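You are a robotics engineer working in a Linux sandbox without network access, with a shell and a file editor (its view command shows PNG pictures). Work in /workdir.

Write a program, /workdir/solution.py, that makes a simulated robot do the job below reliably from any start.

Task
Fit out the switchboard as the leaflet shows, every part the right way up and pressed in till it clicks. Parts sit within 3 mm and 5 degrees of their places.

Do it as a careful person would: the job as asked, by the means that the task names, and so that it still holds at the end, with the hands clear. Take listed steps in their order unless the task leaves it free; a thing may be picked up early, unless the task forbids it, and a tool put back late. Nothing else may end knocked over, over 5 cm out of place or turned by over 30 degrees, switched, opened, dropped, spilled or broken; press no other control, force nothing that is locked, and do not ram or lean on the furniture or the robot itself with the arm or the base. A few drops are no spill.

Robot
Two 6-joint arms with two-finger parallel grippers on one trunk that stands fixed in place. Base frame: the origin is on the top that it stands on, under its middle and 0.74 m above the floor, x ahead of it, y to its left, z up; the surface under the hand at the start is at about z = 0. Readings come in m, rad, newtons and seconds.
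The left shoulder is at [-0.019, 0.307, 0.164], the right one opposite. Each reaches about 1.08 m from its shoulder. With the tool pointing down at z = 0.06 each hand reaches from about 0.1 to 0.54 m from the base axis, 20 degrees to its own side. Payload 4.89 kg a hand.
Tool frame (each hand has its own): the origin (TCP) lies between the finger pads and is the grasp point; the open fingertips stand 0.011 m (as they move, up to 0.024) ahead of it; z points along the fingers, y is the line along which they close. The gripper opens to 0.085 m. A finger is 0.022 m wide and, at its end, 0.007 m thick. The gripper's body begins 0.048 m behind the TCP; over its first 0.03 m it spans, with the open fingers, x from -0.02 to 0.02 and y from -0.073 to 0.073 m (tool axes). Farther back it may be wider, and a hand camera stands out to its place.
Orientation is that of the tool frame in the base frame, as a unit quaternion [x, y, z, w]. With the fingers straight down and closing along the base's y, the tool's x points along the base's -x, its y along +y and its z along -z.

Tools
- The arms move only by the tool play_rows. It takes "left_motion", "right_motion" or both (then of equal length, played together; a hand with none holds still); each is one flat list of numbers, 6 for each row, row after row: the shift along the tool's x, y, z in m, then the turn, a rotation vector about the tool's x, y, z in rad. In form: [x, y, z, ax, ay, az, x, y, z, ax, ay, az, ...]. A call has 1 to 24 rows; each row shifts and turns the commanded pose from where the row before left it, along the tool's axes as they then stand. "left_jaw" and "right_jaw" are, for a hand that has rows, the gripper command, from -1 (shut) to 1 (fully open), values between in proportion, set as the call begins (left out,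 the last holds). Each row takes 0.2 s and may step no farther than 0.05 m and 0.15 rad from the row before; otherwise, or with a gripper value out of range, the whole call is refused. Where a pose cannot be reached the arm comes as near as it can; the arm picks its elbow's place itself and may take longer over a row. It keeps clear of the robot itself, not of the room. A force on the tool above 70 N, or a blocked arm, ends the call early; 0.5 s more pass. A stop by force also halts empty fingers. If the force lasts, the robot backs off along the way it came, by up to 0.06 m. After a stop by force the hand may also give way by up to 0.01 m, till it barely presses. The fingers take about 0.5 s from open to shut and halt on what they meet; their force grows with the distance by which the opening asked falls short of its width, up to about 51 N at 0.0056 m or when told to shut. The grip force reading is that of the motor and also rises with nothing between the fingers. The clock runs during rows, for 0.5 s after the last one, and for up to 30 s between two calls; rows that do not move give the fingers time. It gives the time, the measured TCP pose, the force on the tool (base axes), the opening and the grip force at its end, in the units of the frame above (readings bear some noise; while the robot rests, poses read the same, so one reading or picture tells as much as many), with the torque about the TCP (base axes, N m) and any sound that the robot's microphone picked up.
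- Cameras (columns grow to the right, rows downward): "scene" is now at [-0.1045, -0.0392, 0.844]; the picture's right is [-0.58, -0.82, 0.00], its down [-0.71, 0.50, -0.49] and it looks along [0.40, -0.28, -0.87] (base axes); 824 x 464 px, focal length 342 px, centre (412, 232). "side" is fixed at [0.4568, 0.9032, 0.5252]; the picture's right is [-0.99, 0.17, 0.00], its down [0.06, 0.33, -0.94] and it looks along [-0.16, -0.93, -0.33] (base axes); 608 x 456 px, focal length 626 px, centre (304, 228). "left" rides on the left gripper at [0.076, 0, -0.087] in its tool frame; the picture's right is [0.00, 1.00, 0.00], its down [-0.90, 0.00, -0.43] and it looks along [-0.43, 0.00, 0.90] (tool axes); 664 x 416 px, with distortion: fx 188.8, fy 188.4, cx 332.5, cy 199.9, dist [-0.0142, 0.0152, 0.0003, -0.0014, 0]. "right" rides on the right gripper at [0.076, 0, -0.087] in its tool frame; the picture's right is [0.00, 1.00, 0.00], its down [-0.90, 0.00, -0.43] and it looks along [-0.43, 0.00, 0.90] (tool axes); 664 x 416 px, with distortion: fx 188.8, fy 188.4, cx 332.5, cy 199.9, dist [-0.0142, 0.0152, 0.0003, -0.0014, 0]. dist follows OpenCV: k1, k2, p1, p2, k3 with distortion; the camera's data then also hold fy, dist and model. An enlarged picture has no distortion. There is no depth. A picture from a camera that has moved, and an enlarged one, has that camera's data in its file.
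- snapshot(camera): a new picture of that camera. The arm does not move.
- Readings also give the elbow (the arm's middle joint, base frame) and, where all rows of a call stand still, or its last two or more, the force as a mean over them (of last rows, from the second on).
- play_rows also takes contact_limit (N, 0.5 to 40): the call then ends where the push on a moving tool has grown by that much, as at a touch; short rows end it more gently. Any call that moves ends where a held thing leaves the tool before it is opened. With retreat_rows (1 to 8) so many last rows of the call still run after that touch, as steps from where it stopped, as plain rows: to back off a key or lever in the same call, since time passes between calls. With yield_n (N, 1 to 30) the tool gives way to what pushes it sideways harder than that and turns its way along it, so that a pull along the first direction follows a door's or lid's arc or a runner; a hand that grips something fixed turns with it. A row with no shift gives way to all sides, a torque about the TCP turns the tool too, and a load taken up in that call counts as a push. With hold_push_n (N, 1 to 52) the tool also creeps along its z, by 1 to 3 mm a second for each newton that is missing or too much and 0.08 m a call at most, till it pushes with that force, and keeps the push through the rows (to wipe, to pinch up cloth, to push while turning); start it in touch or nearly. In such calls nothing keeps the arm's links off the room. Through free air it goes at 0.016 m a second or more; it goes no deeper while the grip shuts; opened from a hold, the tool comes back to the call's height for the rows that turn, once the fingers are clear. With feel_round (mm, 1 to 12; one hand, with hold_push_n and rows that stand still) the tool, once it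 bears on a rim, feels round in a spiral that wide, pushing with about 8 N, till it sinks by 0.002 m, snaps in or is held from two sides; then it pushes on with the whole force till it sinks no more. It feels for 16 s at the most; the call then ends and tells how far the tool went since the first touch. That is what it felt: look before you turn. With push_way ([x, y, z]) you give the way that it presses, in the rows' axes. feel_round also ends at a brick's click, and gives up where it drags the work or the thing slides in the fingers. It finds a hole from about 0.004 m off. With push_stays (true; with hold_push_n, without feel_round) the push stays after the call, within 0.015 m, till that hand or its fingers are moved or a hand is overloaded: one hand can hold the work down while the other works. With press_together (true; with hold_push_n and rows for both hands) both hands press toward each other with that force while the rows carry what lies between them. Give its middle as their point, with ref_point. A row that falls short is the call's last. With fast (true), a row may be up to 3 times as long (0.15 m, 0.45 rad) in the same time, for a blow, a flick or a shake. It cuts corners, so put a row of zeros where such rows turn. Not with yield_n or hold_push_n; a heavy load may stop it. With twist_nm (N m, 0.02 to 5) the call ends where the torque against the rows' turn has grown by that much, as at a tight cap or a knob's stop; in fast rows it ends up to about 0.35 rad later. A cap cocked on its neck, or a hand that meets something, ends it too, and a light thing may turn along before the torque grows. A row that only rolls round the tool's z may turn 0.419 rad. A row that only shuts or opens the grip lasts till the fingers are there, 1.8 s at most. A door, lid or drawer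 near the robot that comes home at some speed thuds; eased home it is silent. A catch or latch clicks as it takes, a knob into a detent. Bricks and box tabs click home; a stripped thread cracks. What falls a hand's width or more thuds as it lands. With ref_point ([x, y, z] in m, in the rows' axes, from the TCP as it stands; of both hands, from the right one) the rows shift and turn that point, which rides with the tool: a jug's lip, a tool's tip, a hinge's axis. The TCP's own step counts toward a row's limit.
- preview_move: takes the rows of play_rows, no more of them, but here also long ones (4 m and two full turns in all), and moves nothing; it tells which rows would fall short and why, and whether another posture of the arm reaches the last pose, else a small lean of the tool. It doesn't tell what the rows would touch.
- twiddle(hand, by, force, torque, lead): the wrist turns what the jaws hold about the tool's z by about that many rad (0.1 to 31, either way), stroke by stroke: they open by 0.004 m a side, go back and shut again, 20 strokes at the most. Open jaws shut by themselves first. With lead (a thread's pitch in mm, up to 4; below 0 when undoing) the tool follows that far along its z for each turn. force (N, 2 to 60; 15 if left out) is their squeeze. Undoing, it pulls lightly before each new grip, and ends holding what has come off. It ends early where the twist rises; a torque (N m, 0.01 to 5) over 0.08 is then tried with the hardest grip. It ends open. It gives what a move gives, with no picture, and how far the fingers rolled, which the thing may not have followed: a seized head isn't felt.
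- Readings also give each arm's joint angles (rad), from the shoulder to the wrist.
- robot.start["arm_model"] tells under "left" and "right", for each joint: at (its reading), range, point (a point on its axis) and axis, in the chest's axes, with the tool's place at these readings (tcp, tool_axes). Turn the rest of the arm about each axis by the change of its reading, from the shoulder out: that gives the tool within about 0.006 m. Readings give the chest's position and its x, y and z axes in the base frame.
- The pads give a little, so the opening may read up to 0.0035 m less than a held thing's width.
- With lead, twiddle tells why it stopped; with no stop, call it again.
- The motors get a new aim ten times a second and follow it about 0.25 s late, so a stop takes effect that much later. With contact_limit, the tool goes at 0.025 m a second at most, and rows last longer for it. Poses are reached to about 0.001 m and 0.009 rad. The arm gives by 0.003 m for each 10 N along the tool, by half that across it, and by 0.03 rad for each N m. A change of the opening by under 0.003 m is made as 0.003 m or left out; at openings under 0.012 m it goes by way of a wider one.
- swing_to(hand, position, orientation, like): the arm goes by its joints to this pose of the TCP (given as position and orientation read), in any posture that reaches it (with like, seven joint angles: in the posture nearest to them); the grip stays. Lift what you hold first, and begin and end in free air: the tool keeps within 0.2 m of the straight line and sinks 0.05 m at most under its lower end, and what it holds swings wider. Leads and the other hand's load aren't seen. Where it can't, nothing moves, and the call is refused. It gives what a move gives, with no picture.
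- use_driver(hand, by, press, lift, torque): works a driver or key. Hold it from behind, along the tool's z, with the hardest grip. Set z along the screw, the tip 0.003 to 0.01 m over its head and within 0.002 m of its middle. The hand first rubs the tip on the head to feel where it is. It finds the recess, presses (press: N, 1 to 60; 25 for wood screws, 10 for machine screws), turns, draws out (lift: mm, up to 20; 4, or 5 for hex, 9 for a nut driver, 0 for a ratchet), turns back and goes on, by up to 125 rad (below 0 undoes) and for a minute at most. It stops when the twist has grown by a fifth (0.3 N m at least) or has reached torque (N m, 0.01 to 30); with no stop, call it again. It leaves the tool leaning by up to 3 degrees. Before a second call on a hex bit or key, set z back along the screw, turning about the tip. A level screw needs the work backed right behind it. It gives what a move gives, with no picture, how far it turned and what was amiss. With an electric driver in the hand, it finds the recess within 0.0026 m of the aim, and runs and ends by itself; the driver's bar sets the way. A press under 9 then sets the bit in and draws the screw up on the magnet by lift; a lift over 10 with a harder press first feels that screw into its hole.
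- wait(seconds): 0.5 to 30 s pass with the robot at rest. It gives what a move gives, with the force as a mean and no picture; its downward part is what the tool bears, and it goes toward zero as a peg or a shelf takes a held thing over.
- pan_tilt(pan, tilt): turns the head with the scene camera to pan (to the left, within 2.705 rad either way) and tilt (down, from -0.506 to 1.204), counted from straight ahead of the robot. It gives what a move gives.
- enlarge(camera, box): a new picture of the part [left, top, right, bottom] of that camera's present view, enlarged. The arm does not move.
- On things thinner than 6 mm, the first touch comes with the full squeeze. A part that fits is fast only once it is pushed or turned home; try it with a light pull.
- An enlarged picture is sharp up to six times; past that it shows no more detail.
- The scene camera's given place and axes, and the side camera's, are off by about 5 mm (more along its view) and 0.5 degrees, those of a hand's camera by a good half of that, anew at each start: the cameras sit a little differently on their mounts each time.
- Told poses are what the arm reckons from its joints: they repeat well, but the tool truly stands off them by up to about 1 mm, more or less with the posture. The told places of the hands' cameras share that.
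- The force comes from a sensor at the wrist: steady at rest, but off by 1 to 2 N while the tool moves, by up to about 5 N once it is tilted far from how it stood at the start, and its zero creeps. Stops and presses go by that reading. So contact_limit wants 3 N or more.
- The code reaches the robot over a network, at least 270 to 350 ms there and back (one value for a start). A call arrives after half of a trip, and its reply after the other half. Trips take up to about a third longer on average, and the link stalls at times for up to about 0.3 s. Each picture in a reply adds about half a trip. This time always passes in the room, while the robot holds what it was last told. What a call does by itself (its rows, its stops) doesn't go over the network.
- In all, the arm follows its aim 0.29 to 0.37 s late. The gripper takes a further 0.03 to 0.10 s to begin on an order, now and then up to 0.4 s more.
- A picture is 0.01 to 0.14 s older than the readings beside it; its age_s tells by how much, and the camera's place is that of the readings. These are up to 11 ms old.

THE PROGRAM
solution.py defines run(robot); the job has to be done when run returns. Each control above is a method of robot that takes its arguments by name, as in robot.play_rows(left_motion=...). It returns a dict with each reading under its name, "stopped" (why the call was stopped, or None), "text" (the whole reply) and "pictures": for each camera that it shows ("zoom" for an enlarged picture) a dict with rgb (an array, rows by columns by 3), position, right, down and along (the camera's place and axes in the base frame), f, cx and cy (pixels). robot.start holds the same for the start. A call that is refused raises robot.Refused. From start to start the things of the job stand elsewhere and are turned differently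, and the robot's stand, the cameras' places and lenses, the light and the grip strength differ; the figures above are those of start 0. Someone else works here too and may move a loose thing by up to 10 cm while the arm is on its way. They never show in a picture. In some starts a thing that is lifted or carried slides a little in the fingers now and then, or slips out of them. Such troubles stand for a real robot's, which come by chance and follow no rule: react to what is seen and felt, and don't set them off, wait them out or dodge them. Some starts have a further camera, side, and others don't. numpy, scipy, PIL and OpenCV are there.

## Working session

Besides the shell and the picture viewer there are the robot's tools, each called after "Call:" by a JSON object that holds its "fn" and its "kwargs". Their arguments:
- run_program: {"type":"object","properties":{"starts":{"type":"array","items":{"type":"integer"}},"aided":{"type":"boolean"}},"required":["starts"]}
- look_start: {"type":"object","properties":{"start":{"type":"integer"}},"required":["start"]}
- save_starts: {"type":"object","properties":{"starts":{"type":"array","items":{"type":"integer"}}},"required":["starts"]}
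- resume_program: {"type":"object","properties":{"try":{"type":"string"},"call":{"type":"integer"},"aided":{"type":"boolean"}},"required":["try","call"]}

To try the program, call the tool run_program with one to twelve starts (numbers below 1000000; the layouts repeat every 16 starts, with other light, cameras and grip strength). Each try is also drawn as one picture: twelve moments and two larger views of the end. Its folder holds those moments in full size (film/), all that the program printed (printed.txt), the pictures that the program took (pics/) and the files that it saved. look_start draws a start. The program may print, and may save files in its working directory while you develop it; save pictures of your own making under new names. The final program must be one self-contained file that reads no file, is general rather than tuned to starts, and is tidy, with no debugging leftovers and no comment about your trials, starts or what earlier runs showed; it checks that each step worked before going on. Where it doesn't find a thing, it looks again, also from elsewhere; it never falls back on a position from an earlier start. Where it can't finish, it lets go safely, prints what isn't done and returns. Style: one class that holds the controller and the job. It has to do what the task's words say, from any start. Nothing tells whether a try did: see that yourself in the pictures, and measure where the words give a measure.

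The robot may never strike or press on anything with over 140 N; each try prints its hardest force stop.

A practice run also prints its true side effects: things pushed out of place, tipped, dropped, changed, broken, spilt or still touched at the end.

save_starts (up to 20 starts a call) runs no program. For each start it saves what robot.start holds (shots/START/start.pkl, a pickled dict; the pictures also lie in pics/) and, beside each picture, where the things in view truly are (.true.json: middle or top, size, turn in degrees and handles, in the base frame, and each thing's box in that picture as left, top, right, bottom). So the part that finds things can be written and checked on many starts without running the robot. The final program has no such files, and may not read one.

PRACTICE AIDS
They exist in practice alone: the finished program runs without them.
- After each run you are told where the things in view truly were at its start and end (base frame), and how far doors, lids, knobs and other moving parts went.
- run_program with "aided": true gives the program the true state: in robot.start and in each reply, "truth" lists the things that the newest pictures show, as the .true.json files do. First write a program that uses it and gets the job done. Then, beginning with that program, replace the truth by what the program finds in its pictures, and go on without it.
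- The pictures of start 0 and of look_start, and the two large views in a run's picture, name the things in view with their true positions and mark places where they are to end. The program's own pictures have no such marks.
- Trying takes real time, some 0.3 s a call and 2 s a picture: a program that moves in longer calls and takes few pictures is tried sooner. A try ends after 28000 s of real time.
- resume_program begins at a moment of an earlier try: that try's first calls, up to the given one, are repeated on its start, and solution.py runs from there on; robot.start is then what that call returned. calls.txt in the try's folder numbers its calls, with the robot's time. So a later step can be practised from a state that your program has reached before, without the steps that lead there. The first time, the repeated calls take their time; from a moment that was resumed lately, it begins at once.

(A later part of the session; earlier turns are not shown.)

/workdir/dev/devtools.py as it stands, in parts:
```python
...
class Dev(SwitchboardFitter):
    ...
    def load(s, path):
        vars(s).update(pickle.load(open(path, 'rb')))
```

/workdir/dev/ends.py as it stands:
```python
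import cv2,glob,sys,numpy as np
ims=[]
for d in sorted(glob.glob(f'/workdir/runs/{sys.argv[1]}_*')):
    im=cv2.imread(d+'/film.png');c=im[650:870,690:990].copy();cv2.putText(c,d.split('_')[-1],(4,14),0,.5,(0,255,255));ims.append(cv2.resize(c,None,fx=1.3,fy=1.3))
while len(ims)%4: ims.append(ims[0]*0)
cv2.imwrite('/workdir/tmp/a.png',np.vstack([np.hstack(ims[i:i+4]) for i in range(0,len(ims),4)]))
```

Call:
{"fn": "run_program", "kwargs": {"starts": [84,85,86,87,88,89,90,91,92,93,94,95]}}

```text
start 84: the program ran to its end; ended at 1044 s after 637 calls; force stops 0; side effects: none; picture: runs/044_start84/film.png
truly, at the start (base frame, m): grid frame middle [0.334, -0.214, 0.007], turned -85.0 degrees; pilot lamp module middle [0.093, -0.681, 0.016], turned -98.0 degrees; rocker switch module middle [0.205, -0.283, 0.017], turned -75.0 degrees; rocker switch module middle [0.131, -0.775, 0.017], turned -102.0 degrees; rocker switch module middle [0.151, -0.212, 0.017], turned -112.0 degrees; bell push module middle [0.114, -0.125, 0.017], turned -52.0 degrees; fan regulator module middle [0.134, -0.023, 0.02], turned -108.0 degrees; dimmer module middle [0.242, -0.019, 0.02], turned -57.0 degrees; power switch module middle [0.229, -0.832, 0.017], turned -98.0 degrees; socket module middle [0.076, -0.856, 0.015], turned -84.0 degrees; rocker switch module middle [0.167, -0.672, 0.017], turned -56.0 degrees; rocker switch module middle [0.212, -0.14, 0.017], turned -110.0 degrees; charging port module middle [0.116, -0.292, 0.015], turned -85.0 degrees; power switch module middle [0.258, -0.759, 0.017], turned -102.0 degrees; socket module middle [0.279, -0.889, 0.015], turned -100.0 degrees; cover plate middle [0.423, -0.781, 0.006], turned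 -86.0 degrees
truly, at the end (base frame, m): grid frame middle [0.273, -0.5, 0.051], turned -90.0 degrees; pilot lamp module middle [0.303, -0.411, 0.052], turned -90.0 degrees; rocker switch module middle [0.243, -0.478, 0.053], turned -90.0 degrees; rocker switch module middle [0.303, -0.433, 0.053], turned -90.0 degrees; rocker switch module middle [0.243, -0.5, 0.053], turned -90.0 degrees; bell push module middle [0.303, -0.5, 0.053], turned -90.0 degrees; fan regulator module middle [0.303, -0.533, 0.056], turned -90.0 degrees; dimmer module middle [0.303, -0.578, 0.056], turned -90.0 degrees; power switch module middle [0.243, -0.411, 0.053], turned -90.0 degrees; socket module middle [0.243, -0.444, 0.051], turned -90.0 degrees; rocker switch module middle [0.303, -0.478, 0.053], turned -90.0 degrees; rocker switch module middle [0.303, -0.455, 0.053], turned -90.0 degrees; charging port module middle [0.243, -0.522, 0.051], turned -89.0 degrees; power switch module middle [0.243, -0.545, 0.053], turned -90.0 degrees; socket module middle [0.243, -0.578, 0.051], turned -90.0 degrees; cover plate middle [0.273, -0.5, 0.058], turned -90.0 degrees
Every part is fitted.

start 85: the program ran to its end; ended at 1116 s after 713 calls; force stops 0; side effects: none; picture: runs/044_start85/film.png
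truly, at the start (base frame, m): grid frame middle [0.342, -0.123, 0.007], turned -83.0 degrees; pilot lamp module middle [0.149, -0.649, 0.016], turned -95.0 degrees; rocker switch module middle [0.165, -0.332, 0.017], turned -84.0 degrees; rocker switch module middle [0.118, -0.756, 0.017], turned -98.0 degrees; rocker switch module middle [0.082, -0.12, 0.017], turned -61.0 degrees; bell push module middle [0.18, -0.003, 0.017], turned -90.0 degrees; fan regulator module middle [0.141, 0.066, 0.02], turned -111.0 degrees; dimmer module middle [0.279, 0.05, 0.02], turned -90.0 degrees; power switch module middle [0.193, -0.792, 0.017], turned -109.0 degrees; socket module middle [0.215, -0.904, 0.015], turned -75.0 degrees; rocker switch module middle [0.088, -0.557, 0.017], turned -56.0 degrees; rocker switch module middle [0.16, -0.14, 0.017], turned -104.0 degrees; charging port module middle [0.132, -0.209, 0.015], turned -113.0 degrees; power switch module middle [0.203, -0.725, 0.017], turned -107.0 degrees; socket module middle [0.294, -0.898, 0.015], turned -92.0 degrees; cover plate middle [0.349, -0.679, 0.006], turned -82.0 degrees
truly, at the end (base frame, m): grid frame middle [0.273, -0.4, 0.051], turned -90.0 degrees; pilot lamp module middle [0.303, -0.311, 0.052], turned -90.0 degrees; rocker switch module middle [0.243, -0.4, 0.053], turned -90.0 degrees; rocker switch module middle [0.303, -0.333, 0.053], turned -90.0 degrees; rocker switch module middle [0.303, -0.378, 0.053], turned -90.0 degrees; bell push module middle [0.303, -0.4, 0.053], turned -90.0 degrees; fan regulator module middle [0.303, -0.433, 0.056], turned -90.0 degrees; dimmer module middle [0.303, -0.478, 0.056], turned -90.0 degrees; power switch module middle [0.243, -0.445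, 0.053], turned -90.0 degrees; socket module middle [0.243, -0.344, 0.051], turned -90.0 degrees; rocker switch module middle [0.243, -0.378, 0.053], turned -90.0 degrees; rocker switch module middle [0.303, -0.355, 0.053], turned -90.0 degrees; charging port module middle [0.243, -0.422, 0.051], turned -90.0 degrees; power switch module middle [0.243, -0.311, 0.053], turned -89.0 degrees; socket module middle [0.243, -0.478, 0.051], turned -90.0 degrees; cover plate middle [0.273, -0.4, 0.058], turned -90.0 degrees
cover plate: the hand was stopped.
orange knob: it no longer lies where it was seen.
Every part is fitted.

start 86: the program ran to its end; ended at 1122 s after 704 calls; force stops 0; side effects: none; picture: runs/044_start86/film.png
truly, at the start (base frame, m): grid frame middle [0.329, -0.138, 0.007], turned -88.0 degrees; pilot lamp module middle [0.14, -0.61, 0.016], turned -114.0 degrees; rocker switch module middle [0.105, -0.271, 0.017], turned -123.0 degrees; rocker switch module middle [0.221, -0.743, 0.017], turned -77.0 degrees; rocker switch module middle [0.212, -0.194, 0.017], turned -90.0 degrees; bell push module middle [0.134, -0.01, 0.017], turned -98.0 degrees; fan regulator module middle [0.09, 0.05, 0.02], turned -96.0 degrees; dimmer module middle [0.203, 0.058, 0.02], turned -102.0 degrees; power switch module middle [0.147, -0.699, 0.017], turned -102.0 degrees; socket module middle [0.141, -0.784, 0.015], turned -108.0 degrees; rocker switch module middle [0.163, -0.526, 0.017], turned -89.0 degrees; rocker switch module middle [0.121, -0.07, 0.017], turned -94.0 degrees; charging port module middle [0.151, -0.141, 0.015], turned -101.0 degrees; power switch module middle [0.225, -0.7, 0.017], turned -94.0 degrees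; socket module middle [0.254, -0.862, 0.015], turned -120.0 degrees; cover plate middle [0.343, -0.685, 0.006], turned -90.0 degrees
truly, at the end (base frame, m): grid frame middle [0.273, -0.4, 0.051], turned -90.0 degrees; pilot lamp module middle [0.303, -0.311, 0.052], turned -90.0 degrees; rocker switch module middle [0.243, -0.378, 0.053], turned -90.0 degrees; rocker switch module middle [0.303, -0.378, 0.053], turned -90.0 degrees; rocker switch module middle [0.303, -0.333, 0.053], turned -90.0 degrees; bell push module middle [0.303, -0.4, 0.053], turned -90.0 degrees; fan regulator module middle [0.303, -0.433, 0.056], turned -90.0 degrees; dimmer module middle [0.303, -0.478, 0.056], turned -90.0 degrees; power switch module middle [0.243, -0.445, 0.053], turned -90.0 degrees; socket module middle [0.243, -0.344, 0.051], turned -90.0 degrees; rocker switch module middle [0.243, -0.4, 0.053], turned -91.0 degrees; rocker switch module middle [0.303, -0.355, 0.053], turned -90.0 degrees; charging port module middle [0.243, -0.422, 0.051], turned -91.0 degrees; power switch module middle [0.243, -0.311, 0.053], turned -89.0 degrees; socket module middle [0.243, -0.478, 0.051], turned -89.0 degrees; cover plate middle [0.273, -0.4, 0.058], turned -90.0 degrees
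fan regulator: the hand was stopped on its way.
fan regulator: it no longer lies where it was seen.
Every part is fitted.

start 87: the program ran to its end; ended at 979 s after 646 calls; force stops 0; side effects: none; picture: runs/044_start87/film.png
truly, at the start (base frame, m): grid frame middle [0.357, -0.164, 0.007], turned -77.0 degrees; pilot lamp module middle [0.119, -0.636, 0.016], turned -95.0 degrees; rocker switch module middle [0.209, -0.228, 0.017], turned -119.0 degrees; rocker switch module middle [0.148, -0.777, 0.017], turned -107.0 degrees; rocker switch module middle [0.144, -0.166, 0.017], turned -97.0 degrees; bell push module middle [0.194, -0.063, 0.017], turned -87.0 degrees; fan regulator module middle [0.096, -0.042, 0.02], turned -57.0 degrees; dimmer module middle [0.198, -0.004, 0.02], turned -81.0 degrees; power switch module middle [0.156, -0.862, 0.017], turned -110.0 degrees; socket module middle [0.163, -0.919, 0.015], turned -91.0 degrees; rocker switch module middle [0.1, -0.54, 0.017], turned -80.0 degrees; rocker switch module middle [0.188, -0.118, 0.017], turned -85.0 degrees; charging port module middle [0.121, -0.222, 0.015], turned -110.0 degrees; power switch module middle [0.24, -0.723, 0.017], turned -67.0 degrees; socket module middle [0.276, -0.955, 0.015], turned -63.0 degrees; cover plate middle [0.368, -0.736, 0.006], turned -86.0 degrees
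truly, at the end (base frame, m): grid frame middle [0.273, -0.45, 0.051], turned -90.0 degrees; pilot lamp module middle [0.303, -0.361, 0.052], turned -90.0 degrees; rocker switch module middle [0.243, -0.428, 0.053], turned -90.0 degrees; rocker switch module middle [0.303, -0.428, 0.053], turned -90.0 degrees; rocker switch module middle [0.303, -0.405, 0.053], turned -90.0 degrees; bell push module middle [0.303, -0.45, 0.053], turned -90.0 degrees; fan regulator module middle [0.303, -0.483, 0.056], turned -90.0 degrees; dimmer module middle [0.303, -0.528, 0.056], turned -90.0 degrees; power switch module middle [0.243, -0.361, 0.053], turned -90.0 degrees; socket module middle [0.243, -0.394, 0.051], turned -90.0 degrees; rocker switch module middle [0.243, -0.45, 0.053], turned -90.0 degrees; rocker switch module middle [0.303, -0.383, 0.053], turned -90.0 degrees; charging port module middle [0.243, -0.472, 0.051], turned -89.0 degrees; power switch module middle [0.243, -0.495, 0.053], turned -89.0 degrees; socket module middle [0.243, -0.528, 0.051], turned -90.0 degrees; cover plate middle [0.273, -0.45, 0.058], turned -90.0 degrees
Every part is fitted.

start 88: the program ran to its end; ended at 1100 s after 676 calls; force stops 0; side effects: none; picture: runs/044_start88/film.png
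truly, at the start (base frame, m): grid frame middle [0.362, -0.216, 0.007], turned -91.0 degrees; pilot lamp module middle [0.224, -0.735, 0.016], turned -124.0 degrees; rocker switch module middle [0.159, -0.317, 0.017], turned -76.0 degrees; rocker switch module middle [0.095, -0.716, 0.017], turned -89.0 degrees; rocker switch module middle [0.222, -0.246, 0.017], turned -103.0 degrees; bell push module middle [0.201, -0.079, 0.017], turned -111.0 degrees; fan regulator module middle [0.074, -0.16, 0.02], turned -118.0 degrees; dimmer module middle [0.182, -0.008, 0.02], turned -124.0 degrees; power switch module middle [0.123, -0.9, 0.017], turned -64.0 degrees; socket module middle [0.215, -0.949, 0.015], turned -102.0 degrees; rocker switch module middle [0.161, -0.664, 0.017], turned -75.0 degrees; rocker switch module middle [0.179, -0.153, 0.017], turned -104.0 degrees; charging port module middle [0.136, -0.24, 0.015], turned -99.0 degrees; power switch module middle [0.174, -0.799, 0.017], turned -82.0 degrees; socket module middle [0.285, -0.966, 0.015], turned -95.0 degrees; cover plate middle [0.343, -0.785, 0.006], turned -90.0 degrees
truly, at the end (base frame, m): grid frame middle [0.273, -0.5, 0.051], turned -90.0 degrees; pilot lamp module middle [0.303, -0.411, 0.052], turned -90.0 degrees; rocker switch module middle [0.243, -0.478, 0.053], turned -90.0 degrees; rocker switch module middle [0.303, -0.433, 0.053], turned -91.0 degrees; rocker switch module middle [0.303, -0.478, 0.053], turned -90.0 degrees; bell push module middle [0.303, -0.5, 0.053], turned -90.0 degrees; fan regulator module middle [0.303, -0.533, 0.056], turned -90.0 degrees; dimmer module middle [0.303, -0.578, 0.056], turned -90.0 degrees; power switch module middle [0.243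, -0.545, 0.053], turned -90.0 degrees; socket module middle [0.243, -0.444, 0.051], turned -90.0 degrees; rocker switch module middle [0.243, -0.5, 0.053], turned -89.0 degrees; rocker switch module middle [0.303, -0.455, 0.053], turned -90.0 degrees; charging port module middle [0.243, -0.522, 0.051], turned -90.0 degrees; power switch module middle [0.243, -0.411, 0.053], turned -90.0 degrees; socket module middle [0.243, -0.578, 0.051], turned -90.0 degrees; cover plate middle [0.273, -0.5, 0.058], turned -90.0 degrees
grid frame: the hand was stopped.
rocker switch: it no longer lies where it was seen.
Every part is fitted.

start 89: the program ran to its end; ended at 977 s after 622 calls; force stops 0; side effects: none; picture: runs/044_start89/film.png
truly, at the start (base frame, m): grid frame middle [0.33, -0.228, 0.007], turned -93.0 degrees; pilot lamp module middle [0.112, -0.68, 0.016], turned -92.0 degrees; rocker switch module middle [0.208, -0.334, 0.017], turned -69.0 degrees; rocker switch module middle [0.12, -0.806, 0.017], turned -93.0 degrees; rocker switch module middle [0.211, -0.231, 0.017], turned -116.0 degrees; bell push module middle [0.149, -0.122, 0.017], turned -88.0 degrees; fan regulator module middle [0.163, -0.029, 0.02], turned -112.0 degrees; dimmer module middle [0.244, 0.004, 0.02], turned -104.0 degrees; power switch module middle [0.193, -0.931, 0.017], turned -119.0 degrees; socket module middle [0.076, -0.93, 0.015], turned -122.0 degrees; rocker switch module middle [0.123, -0.581, 0.017], turned -111.0 degrees; rocker switch module middle [0.172, -0.175, 0.017], turned -63.0 degrees; charging port module middle [0.107, -0.266, 0.015], turned -92.0 degrees; power switch module middle [0.178, -0.732, 0.017], turned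 -120.0 degrees; socket module middle [0.199, -0.994, 0.015], turned -87.0 degrees; cover plate middle [0.335, -0.788, 0.006], turned -92.0 degrees
truly, at the end (base frame, m): grid frame middle [0.273, -0.5, 0.051], turned -90.0 degrees; pilot lamp module middle [0.303, -0.411, 0.052], turned -90.0 degrees; rocker switch module middle [0.243, -0.5, 0.053], turned -91.0 degrees; rocker switch module middle [0.303, -0.433, 0.053], turned -90.0 degrees; rocker switch module middle [0.303, -0.478, 0.053], turned -90.0 degrees; bell push module middle [0.303, -0.5, 0.053], turned -90.0 degrees; fan regulator module middle [0.303, -0.533, 0.056], turned -90.0 degrees; dimmer module middle [0.303, -0.578, 0.056], turned -90.0 degrees; power switch module middle [0.243, -0.411, 0.053], turned -90.0 degrees; socket module middle [0.243, -0.444, 0.051], turned -90.0 degrees; rocker switch module middle [0.243, -0.478, 0.053], turned -90.0 degrees; rocker switch module middle [0.303, -0.455, 0.053], turned -90.0 degrees; charging port module middle [0.243, -0.522, 0.051], turned -90.0 degrees; power switch module middle [0.243, -0.545, 0.053], turned -89.0 degrees; socket module middle [0.243, -0.578, 0.051], turned -90.0 degrees; cover plate middle [0.273, -0.5, 0.058], turned -90.0 degrees
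blue knob: it no longer lies where it was seen.
Every part is fitted.

start 90: the program ran to its end; ended at 880 s after 588 calls; force stops 0; side effects: none; picture: runs/044_start90/film.png
truly, at the start (base frame, m): grid frame middle [0.344, -0.114, 0.007], turned -90.0 degrees; pilot lamp module middle [0.13, -0.59, 0.016], turned -92.0 degrees; rocker switch module middle [0.21, -0.186, 0.017], turned -71.0 degrees; rocker switch module middle [0.106, -0.669, 0.017], turned -93.0 degrees; rocker switch module middle [0.147, -0.126, 0.017], turned -76.0 degrees; bell push module middle [0.202, 0.003, 0.017], turned -111.0 degrees; fan regulator module middle [0.099, -0.021, 0.02], turned -69.0 degrees; dimmer module middle [0.19, 0.092, 0.02], turned -102.0 degrees; power switch module middle [0.108, -0.795, 0.017], turned -114.0 degrees; socket module middle [0.195, -0.853, 0.015], turned -113.0 degrees; rocker switch module middle [0.226, -0.596, 0.017], turned -119.0 degrees; rocker switch module middle [0.218, -0.1, 0.017], turned -78.0 degrees; charging port module middle [0.145, -0.258, 0.015], turned -112.0 degrees; power switch module middle [0.18, -0.675, 0.017], turned -125.0 degrees; socket module middle [0.296, -0.855, 0.015], turned -89.0 degrees; cover plate middle [0.343, -0.685, 0.006], turned -90.0 degrees
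truly, at the end (base frame, m): grid frame middle [0.273, -0.4, 0.051], turned -90.0 degrees; pilot lamp module middle [0.303, -0.311, 0.052], turned -91.0 degrees; rocker switch module middle [0.303, -0.378, 0.053], turned -90.0 degrees; rocker switch module middle [0.243, -0.378, 0.053], turned -90.0 degrees; rocker switch module middle [0.303, -0.355, 0.053], turned -90.0 degrees; bell push module middle [0.303, -0.4, 0.053], turned -90.0 degrees; fan regulator module middle [0.303, -0.433, 0.056], turned -90.0 degrees; dimmer module middle [0.303, -0.478, 0.056], turned -90.0 degrees; power switch module middle [0.243, -0.311, 0.053], turned -90.0 degrees; socket module middle [0.243, -0.344, 0.051], turned -90.0 degrees; rocker switch module middle [0.243, -0.4, 0.053], turned -90.0 degrees; rocker switch module middle [0.303, -0.333, 0.053], turned -90.0 degrees; charging port module middle [0.243, -0.422, 0.051], turned -90.0 degrees; power switch module middle [0.243, -0.445, 0.053], turned -90.0 degrees; socket module middle [0.243, -0.478, 0.051], turned -90.0 degrees; cover plate middle [0.273, -0.4, 0.058], turned -90.0 degrees
Every part is fitted.

start 91: the program ran to its end; ended at 1050 s after 686 calls; force stops 0; side effects: none; picture: runs/044_start91/film.png
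truly, at the start (base frame, m): grid frame middle [0.333, -0.112, 0.007], turned -88.0 degrees; pilot lamp module middle [0.094, -0.538, 0.016], turned -64.0 degrees; rocker switch module middle [0.199, -0.237, 0.017], turned -85.0 degrees; rocker switch module middle [0.221, -0.643, 0.017], turned -105.0 degrees; rocker switch module middle [0.14, -0.137, 0.017], turned -75.0 degrees; bell push module middle [0.107, -0.056, 0.017], turned -84.0 degrees; fan regulator module middle [0.139, 0.018, 0.02], turned -81.0 degrees; dimmer module middle [0.222, 0.083, 0.02], turned -70.0 degrees; power switch module middle [0.113, -0.716, 0.017], turned -76.0 degrees; socket module middle [0.14, -0.777, 0.015], turned -71.0 degrees; rocker switch module middle [0.172, -0.572, 0.017], turned -63.0 degrees; rocker switch module middle [0.18, -0.074, 0.017], turned -99.0 degrees; charging port module middle [0.102, -0.2, 0.015], turned -107.0 degrees; power switch module middle [0.11, -0.63, 0.017], turned -82.0 degrees; socket module middle [0.234, -0.849, 0.015], turned -115.0 degrees; cover plate middle [0.343, -0.673, 0.006], turned -90.0 degrees
truly, at the end (base frame, m): grid frame middle [0.273, -0.4, 0.051], turned -90.0 degrees; pilot lamp module middle [0.303, -0.311, 0.052], turned -90.0 degrees; rocker switch module middle [0.243, -0.378, 0.053], turned -90.0 degrees; rocker switch module middle [0.303, -0.378, 0.053], turned -90.0 degrees; rocker switch module middle [0.303, -0.355, 0.053], turned -90.0 degrees; bell push module middle [0.303, -0.4, 0.053], turned -90.0 degrees; fan regulator module middle [0.303, -0.433, 0.056], turned -90.0 degrees; dimmer module middle [0.303, -0.478, 0.056], turned -90.0 degrees; power switch module middle [0.243, -0.311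, 0.053], turned -90.0 degrees; socket module middle [0.243, -0.344, 0.051], turned -90.0 degrees; rocker switch module middle [0.243, -0.4, 0.053], turned -90.0 degrees; rocker switch module middle [0.303, -0.333, 0.053], turned -90.0 degrees; charging port module middle [0.243, -0.422, 0.051], turned -91.0 degrees; power switch module middle [0.243, -0.445, 0.053], turned -90.0 degrees; socket module middle [0.243, -0.478, 0.051], turned -90.0 degrees; cover plate middle [0.273, -0.4, 0.058], turned -90.0 degrees
cover plate: the hand was stopped.
blue knob: it no longer lies where it was seen.
Every part is fitted.

start 92: the program ran to its end; ended at 1016 s after 634 calls; force stops 0; side effects: none; picture: runs/044_start92/film.png
truly, at the start (base frame, m): grid frame middle [0.363, -0.11, 0.007], turned -89.0 degrees; pilot lamp module middle [0.152, -0.552, 0.016], turned -93.0 degrees; rocker switch module middle [0.144, -0.266, 0.017], turned -70.0 degrees; rocker switch module middle [0.1, -0.746, 0.017], turned -87.0 degrees; rocker switch module middle [0.188, -0.218, 0.017], turned -85.0 degrees; bell push module middle [0.225, 0.008, 0.017], turned -92.0 degrees; fan regulator module middle [0.145, -0.013, 0.02], turned -81.0 degrees; dimmer module middle [0.256, 0.065, 0.02], turned -115.0 degrees; power switch module middle [0.182, -0.824, 0.017], turned -78.0 degrees; socket module middle [0.185, -0.894, 0.015], turned -115.0 degrees; rocker switch module middle [0.209, -0.618, 0.017], turned -116.0 degrees; rocker switch module middle [0.167, -0.082, 0.017], turned -94.0 degrees; charging port module middle [0.108, -0.175, 0.015], turned -115.0 degrees; power switch module middle [0.1, -0.683, 0.017], turned -117.0 degrees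; socket module middle [0.285, -0.892, 0.015], turned -115.0 degrees; cover plate middle [0.367, -0.672, 0.006], turned -91.0 degrees
truly, at the end (base frame, m): grid frame middle [0.273, -0.4, 0.051], turned -90.0 degrees; pilot lamp module middle [0.303, -0.311, 0.052], turned -90.0 degrees; rocker switch module middle [0.243, -0.4, 0.053], turned -91.0 degrees; rocker switch module middle [0.303, -0.333, 0.053], turned -90.0 degrees; rocker switch module middle [0.303, -0.378, 0.053], turned -90.0 degrees; bell push module middle [0.303, -0.4, 0.053], turned -89.0 degrees; fan regulator module middle [0.303, -0.433, 0.056], turned -90.0 degrees; dimmer module middle [0.303, -0.478, 0.056], turned -90.0 degrees; power switch module middle [0.243, -0.311, 0.053], turned -90.0 degrees; socket module middle [0.243, -0.344, 0.051], turned -90.0 degrees; rocker switch module middle [0.243, -0.378, 0.053], turned -90.0 degrees; rocker switch module middle [0.303, -0.355, 0.053], turned -90.0 degrees; charging port module middle [0.243, -0.422, 0.051], turned -91.0 degrees; power switch module middle [0.243, -0.445, 0.053], turned -91.0 degrees; socket module middle [0.243, -0.478, 0.051], turned -90.0 degrees; cover plate middle [0.273, -0.4, 0.058], turned -90.0 degrees
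cover plate: the hand was stopped.
Every part is fitted.

start 93: the program ran to its end; ended at 973 s after 676 calls; force stops 0; side effects: none; picture: runs/044_start93/film.png
truly, at the start (base frame, m): grid frame middle [0.336, -0.108, 0.007], turned -93.0 degrees; pilot lamp module middle [0.118, -0.525, 0.016], turned -74.0 degrees; rocker switch module middle [0.114, -0.277, 0.017], turned -92.0 degrees; rocker switch module middle [0.145, -0.642, 0.017], turned -106.0 degrees; rocker switch module middle [0.147, -0.112, 0.017], turned -108.0 degrees; bell push module middle [0.084, -0.055, 0.017], turned -66.0 degrees; fan regulator module middle [0.119, 0.032, 0.02], turned -81.0 degrees; dimmer module middle [0.239, 0.09, 0.02], turned -91.0 degrees; power switch module middle [0.157, -0.741, 0.017], turned -68.0 degrees; socket module middle [0.105, -0.882, 0.015], turned -68.0 degrees; rocker switch module middle [0.187, -0.577, 0.017], turned -81.0 degrees; rocker switch module middle [0.215, -0.093, 0.017], turned -102.0 degrees; charging port module middle [0.147, -0.196, 0.015], turned -75.0 degrees; power switch module middle [0.169, -0.695, 0.017], turned -91.0 degrees; socket module middle [0.202, -0.867, 0.015], turned -94.0 degrees; cover plate middle [0.339, -0.692, 0.006], turned -90.0 degrees
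truly, at the end (base frame, m): grid frame middle [0.273, -0.4, 0.051], turned -90.0 degrees; pilot lamp module middle [0.303, -0.311, 0.052], turned -88.0 degrees; rocker switch module middle [0.243, -0.378, 0.053], turned -91.0 degrees; rocker switch module middle [0.303, -0.378, 0.053], turned -90.0 degrees; rocker switch module middle [0.303, -0.355, 0.053], turned -90.0 degrees; bell push module middle [0.303, -0.4, 0.053], turned -89.0 degrees; fan regulator module middle [0.303, -0.433, 0.056], turned -90.0 degrees; dimmer module middle [0.303, -0.478, 0.056], turned -90.0 degrees; power switch module middle [0.243, -0.311, 0.053], turned -90.0 degrees; socket module middle [0.243, -0.344, 0.051], turned -90.0 degrees; rocker switch module middle [0.243, -0.4, 0.053], turned -90.0 degrees; rocker switch module middle [0.303, -0.333, 0.053], turned -89.0 degrees; charging port module middle [0.243, -0.422, 0.051], turned -89.0 degrees; power switch module middle [0.243, -0.445, 0.053], turned -90.0 degrees; socket module middle [0.243, -0.478, 0.051], turned -90.0 degrees; cover plate middle [0.273, -0.4, 0.058], turned -90.0 degrees
blue knob: it no longer lies where it was seen.
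Every part is fitted.

start 94: the program ran to its end; ended at 916 s after 632 calls; force stops 0; side effects: none; picture: runs/044_start94/film.png
truly, at the start (base frame, m): grid frame middle [0.339, -0.159, 0.007], turned -88.0 degrees; pilot lamp module middle [0.108, -0.559, 0.016], turned -106.0 degrees; rocker switch module middle [0.206, -0.286, 0.017], turned -65.0 degrees; rocker switch module middle [0.108, -0.719, 0.017], turned -91.0 degrees; rocker switch module middle [0.21, -0.155, 0.017], turned -103.0 degrees; bell push module middle [0.163, -0.065, 0.017], turned -77.0 degrees; fan regulator module middle [0.083, -0.11, 0.02], turned -89.0 degrees; dimmer module middle [0.281, 0.038, 0.02], turned -110.0 degrees; power switch module middle [0.204, -0.808, 0.017], turned -75.0 degrees; socket module middle [0.099, -0.78, 0.015], turned -116.0 degrees; rocker switch module middle [0.135, -0.619, 0.017], turned -106.0 degrees; rocker switch module middle [0.158, -0.108, 0.017], turned -92.0 degrees; charging port module middle [0.219, -0.206, 0.015], turned -107.0 degrees; power switch module middle [0.205, -0.708, 0.017], turned -66.0 degrees; socket module middle [0.196, -0.901, 0.015], turned -123.0 degrees; cover plate middle [0.343, -0.735, 0.006], turned -90.0 degrees
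truly, at the end (base frame, m): grid frame middle [0.273, -0.45, 0.051], turned -90.0 degrees; pilot lamp module middle [0.303, -0.361, 0.052], turned -90.0 degrees; rocker switch module middle [0.243, -0.45, 0.053], turned -90.0 degrees; rocker switch module middle [0.303, -0.383, 0.053], turned -90.0 degrees; rocker switch module middle [0.303, -0.428, 0.053], turned -90.0 degrees; bell push module middle [0.303, -0.45, 0.053], turned -89.0 degrees; fan regulator module middle [0.303, -0.484, 0.056], turned -89.0 degrees; dimmer module middle [0.303, -0.528, 0.056], turned -90.0 degrees; power switch module middle [0.243, -0.361, 0.053], turned -90.0 degrees; socket module middle [0.243, -0.394, 0.051], turned -90.0 degrees; rocker switch module middle [0.243, -0.428, 0.053], turned -90.0 degrees; rocker switch module middle [0.303, -0.406, 0.053], turned -90.0 degrees; charging port module middle [0.243, -0.472, 0.051], turned -90.0 degrees; power switch module middle [0.243, -0.495, 0.053], turned -89.0 degrees; socket module middle [0.243, -0.528, 0.051], turned -90.0 degrees; cover plate middle [0.273, -0.45, 0.058], turned -90.0 degrees
cover plate: the hand was stopped.
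Every part is fitted.

start 95: the program ran to its end; ended at 940 s after 620 calls; force stops 0; side effects: none; picture: runs/044_start95/film.png
truly, at the start (base frame, m): grid frame middle [0.322, -0.124, 0.007], turned -91.0 degrees; pilot lamp module middle [0.132, -0.563, 0.016], turned -107.0 degrees; rocker switch module middle [0.097, -0.265, 0.017], turned -67.0 degrees; rocker switch module middle [0.121, -0.687, 0.017], turned -79.0 degrees; rocker switch module middle [0.211, -0.142, 0.017], turned -100.0 degrees; bell push module middle [0.131, -0.078, 0.017], turned -106.0 degrees; fan regulator module middle [0.168, 0.05, 0.02], turned -86.0 degrees; dimmer module middle [0.242, 0.054, 0.02], turned -122.0 degrees; power switch module middle [0.128, -0.806, 0.017], turned -76.0 degrees; socket module middle [0.197, -0.871, 0.015], turned -79.0 degrees; rocker switch module middle [0.213, -0.628, 0.017], turned -117.0 degrees; rocker switch module middle [0.144, -0.027, 0.017], turned -87.0 degrees; charging port module middle [0.142, -0.144, 0.015], turned -64.0 degrees; power switch module middle [0.187, -0.682, 0.017], turned -113.0 degrees; socket module middle [0.286, -0.888, 0.015], turned -94.0 degrees; cover plate middle [0.339, -0.674, 0.006], turned -90.0 degrees
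truly, at the end (base frame, m): grid frame middle [0.273, -0.4, 0.051], turned -90.0 degrees; pilot lamp module middle [0.303, -0.311, 0.052], turned -90.0 degrees; rocker switch module middle [0.243, -0.4, 0.053], turned -91.0 degrees; rocker switch module middle [0.303, -0.378, 0.053], turned -90.0 degrees; rocker switch module middle [0.303, -0.356, 0.053], turned -90.0 degrees; bell push module middle [0.303, -0.4, 0.053], turned -90.0 degrees; fan regulator module middle [0.303, -0.434, 0.056], turned -90.0 degrees; dimmer module middle [0.303, -0.478, 0.056], turned -90.0 degrees; power switch module middle [0.243, -0.311, 0.053], turned -91.0 degrees; socket module middle [0.243, -0.344, 0.051], turned -90.0 degrees; rocker switch module middle [0.243, -0.378, 0.053], turned -90.0 degrees; rocker switch module middle [0.303, -0.333, 0.053], turned -91.0 degrees; charging port module middle [0.243, -0.422, 0.051], turned -90.0 degrees; power switch module middle [0.243, -0.445, 0.053], turned -90.0 degrees; socket module middle [0.243, -0.478, 0.051], turned -90.0 degrees; cover plate middle [0.273, -0.4, 0.058], turned -90.0 degrees
Every part is fitted.
```

```bash
cd /workdir/dev; python3 ends.py 044; cp ../tmp/a.png ../tmp/ends044.png; cd ../runs; python3 - <<'EOF'
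import glob,os,cv2,json,numpy as np
rows=[]
n=lambda f:int(os.path.basename(f).split('_')[0])
for s in (85,86,88,91,92,94):
    fs=sorted(glob.glob(f'044_start{s}/pics/*zoom*.png'))
    high=[n(f) for f in fs if json.load(open(f[:-4]+'.json'))['position'][2]>0.37 and n(f)>40]
    firsts=[c for i,c in enumerate(high) if i==0 or c-high[i-1]>12]
    print(s,firsts)
    call=firsts[0]
    before=[f for f in fs if n(f)<call][-2:]; after=[f for f in fs if n(f)>=call][:2]
    row=[]
    for f in before+after:
        im=cv2.resize(cv2.imread(f),(368,230));im=np.clip((im/max(np.percentile(im,99.5),80))**0.8*255,0,255).astype(np.uint8);cv2.putText(im,f'{s}:{n(f)}',(4,16),0,.55,(0,255,255));row.append(im)
    rows.append(np.hstack(row))
cv2.imwrite('/workdir/tmp/b.png',np.vstack(rows))
EOF
```

```text
85 [551, 647]
86 [256]
88 [55, 227]
91 [546, 613]
92 [519]
94 []Traceback (most recent call last):
  File "<stdin>", line 9, in <module>
IndexError: list index out of range
```

View /workdir/tmp/ends044.png

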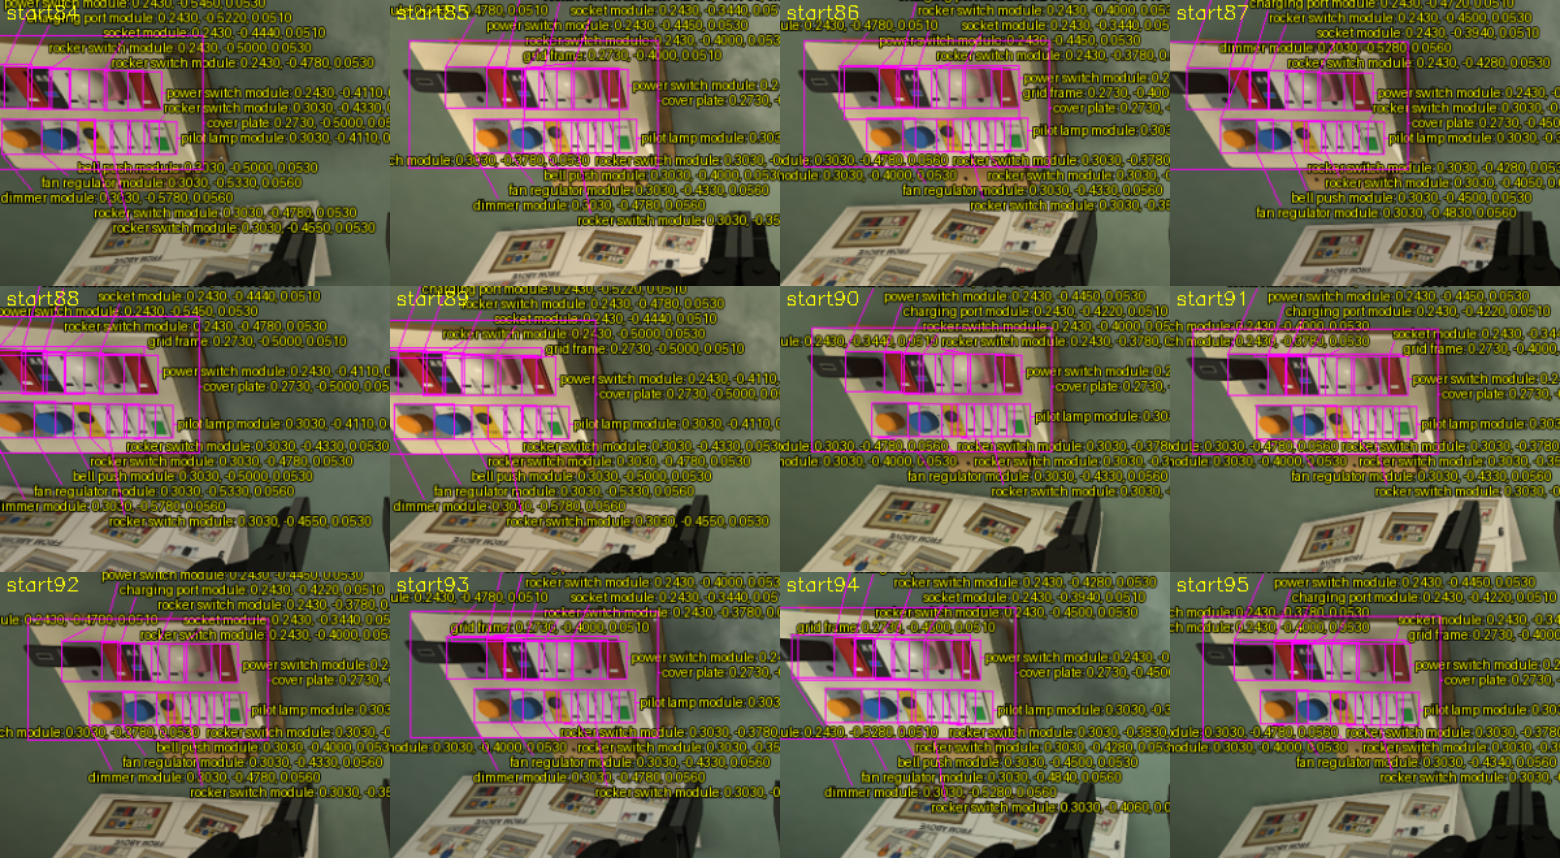

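View /workdir/tmp/b.png

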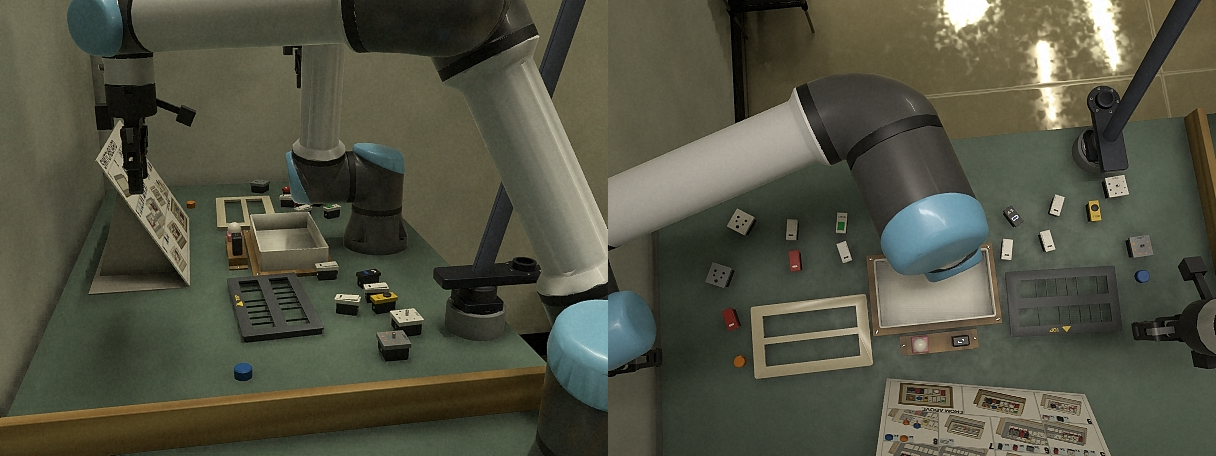

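```bash
cd /workdir/runs; python3 - <<'EOF'
import glob,os,cv2,json,numpy as np
rows=[]
n=lambda f:int(os.path.basename(f).split('_')[0])
for s,call in ((85,551),(86,256),(88,55),(91,546),(92,519),(94,None)):
    fs=sorted(glob.glob(f'044_start{s}/pics/*zoom*.png'))
    if call: pick=[f for f in fs if n(f)<call][-2:]+[f for f in fs if n(f)>=call][:2]
    else:
        pos=[json.load(open(f[:-4]+'.json'))['position'] for f in fs]
        i=max(k for k,p in enumerate(pos) if p[1]<-0.7 and p[0]<0.39 and n(fs[k])<545)
        print([(n(f),np.round(p,2).tolist()) for f,p in list(zip(fs,pos))[i-3:i+5]]); pick=fs[i-1:i+3]
    row=[]
    for f in pick:
        im=cv2.resize(cv2.imread(f),(368,230));im=np.clip((im/max(np.percentile(im,99.5),80))**0.8*255,0,255).astype(np.uint8);cv2.putText(im,f'{s}:{n(f)}',(4,16),0,.55,(0,255,255));row.append(im)
    rows.append(np.hstack(row))
cv2.imwrite('/workdir/tmp/stops044.png',np.vstack(rows))
EOF
```

```text
[(527, [0.34, -0.83, 0.2]), (534, [0.34, -0.75, 0.2]), (536, [0.35, -0.75, 0.22]), (538, [0.34, -0.75, 0.2]), (541, [0.34, -0.56, 0.19]), (545, [0.27, -0.56, 0.18]), (548, [0.27, -0.56, 0.18]), (555, [0.27, -0.55, 0.2])]
```

View /workdir/tmp/stops044.png

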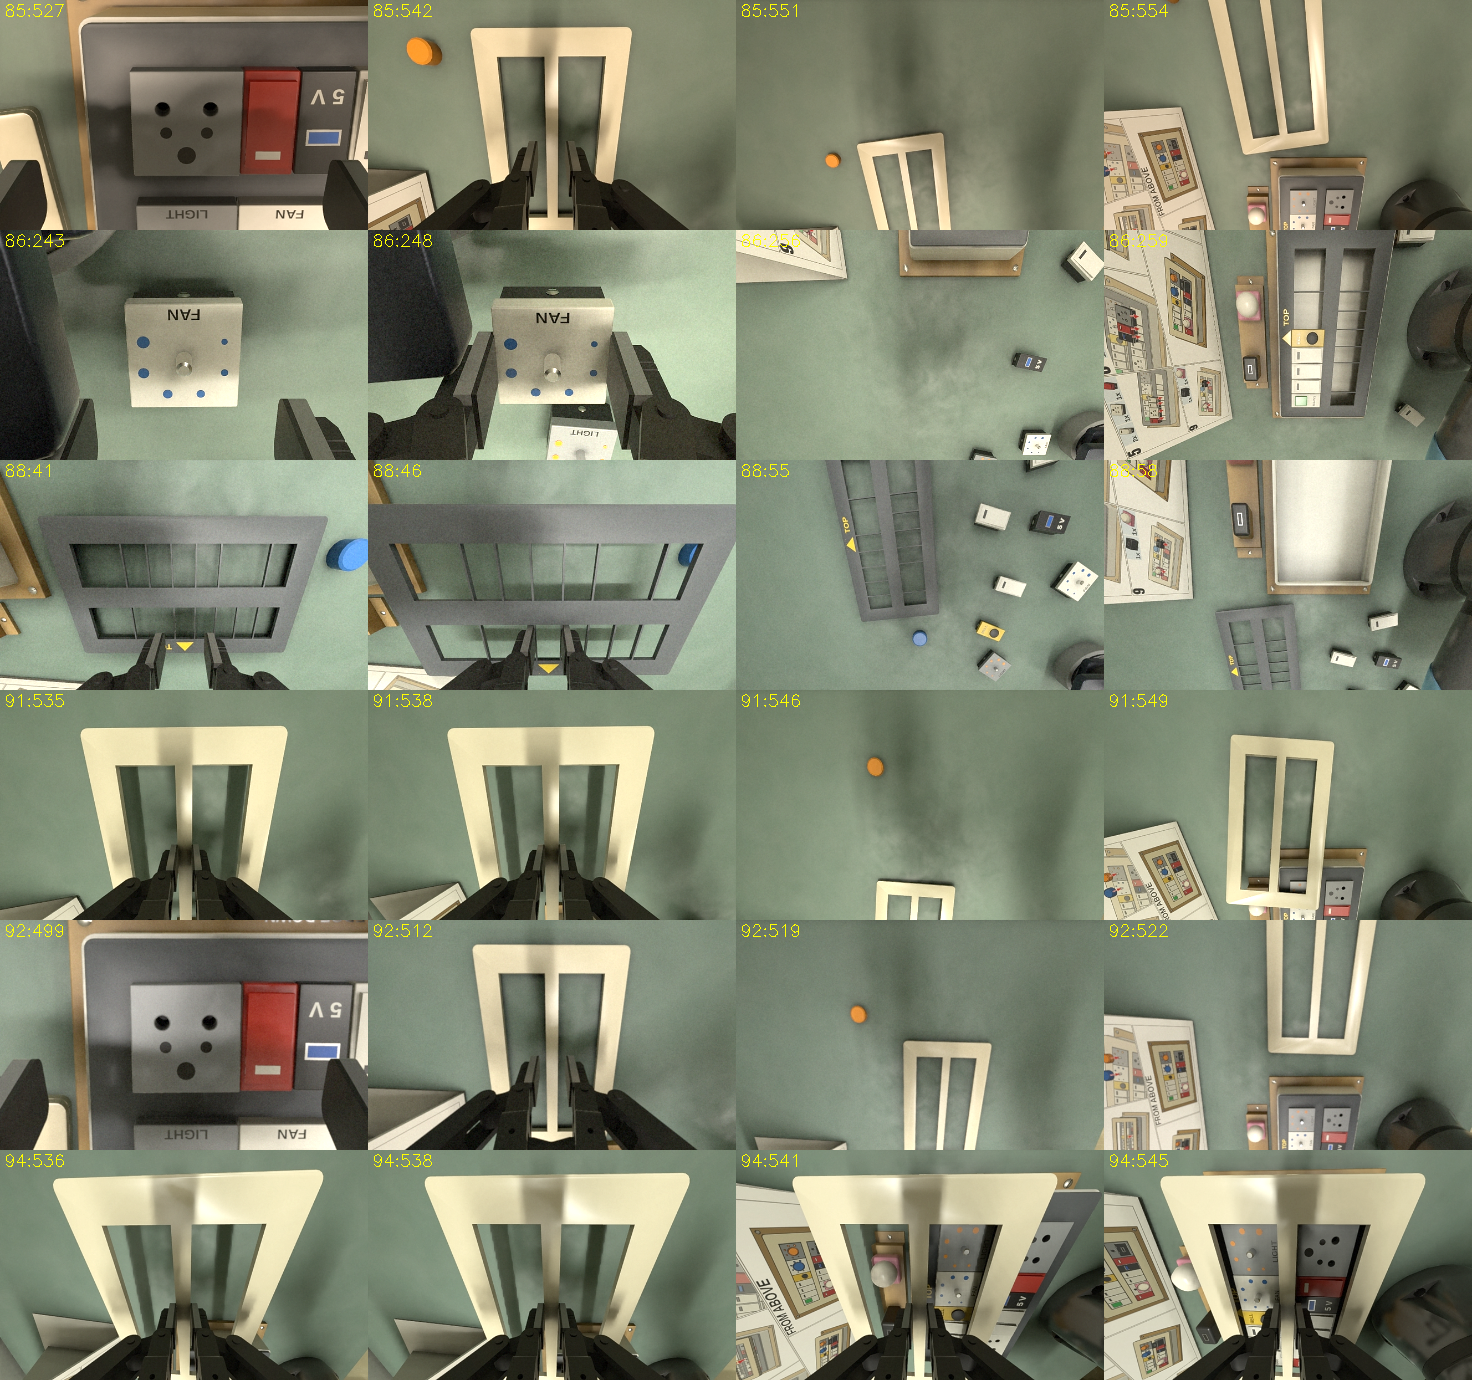

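```bash
cd /workdir; md5sum solution.py runs/043_start72/solution.py runs/044_start95/solution.py; cat runs/04[34]_*/printed.txt | sed 's/^[a-z ]*: //' | sort | uniq -c
```

```text
79e527819a69d0405b95377d9838e07b  solution.py
79e527819a69d0405b95377d9838e07b  runs/043_start72/solution.py
79e527819a69d0405b95377d9838e07b  runs/044_start95/solution.py
     24 Every part is fitted.
      3 it did not go home.
     15 it no longer lies where it was seen.
      1 the hand fell short.
      1 the hand was stopped on its way.
      8 the hand was stopped.
```

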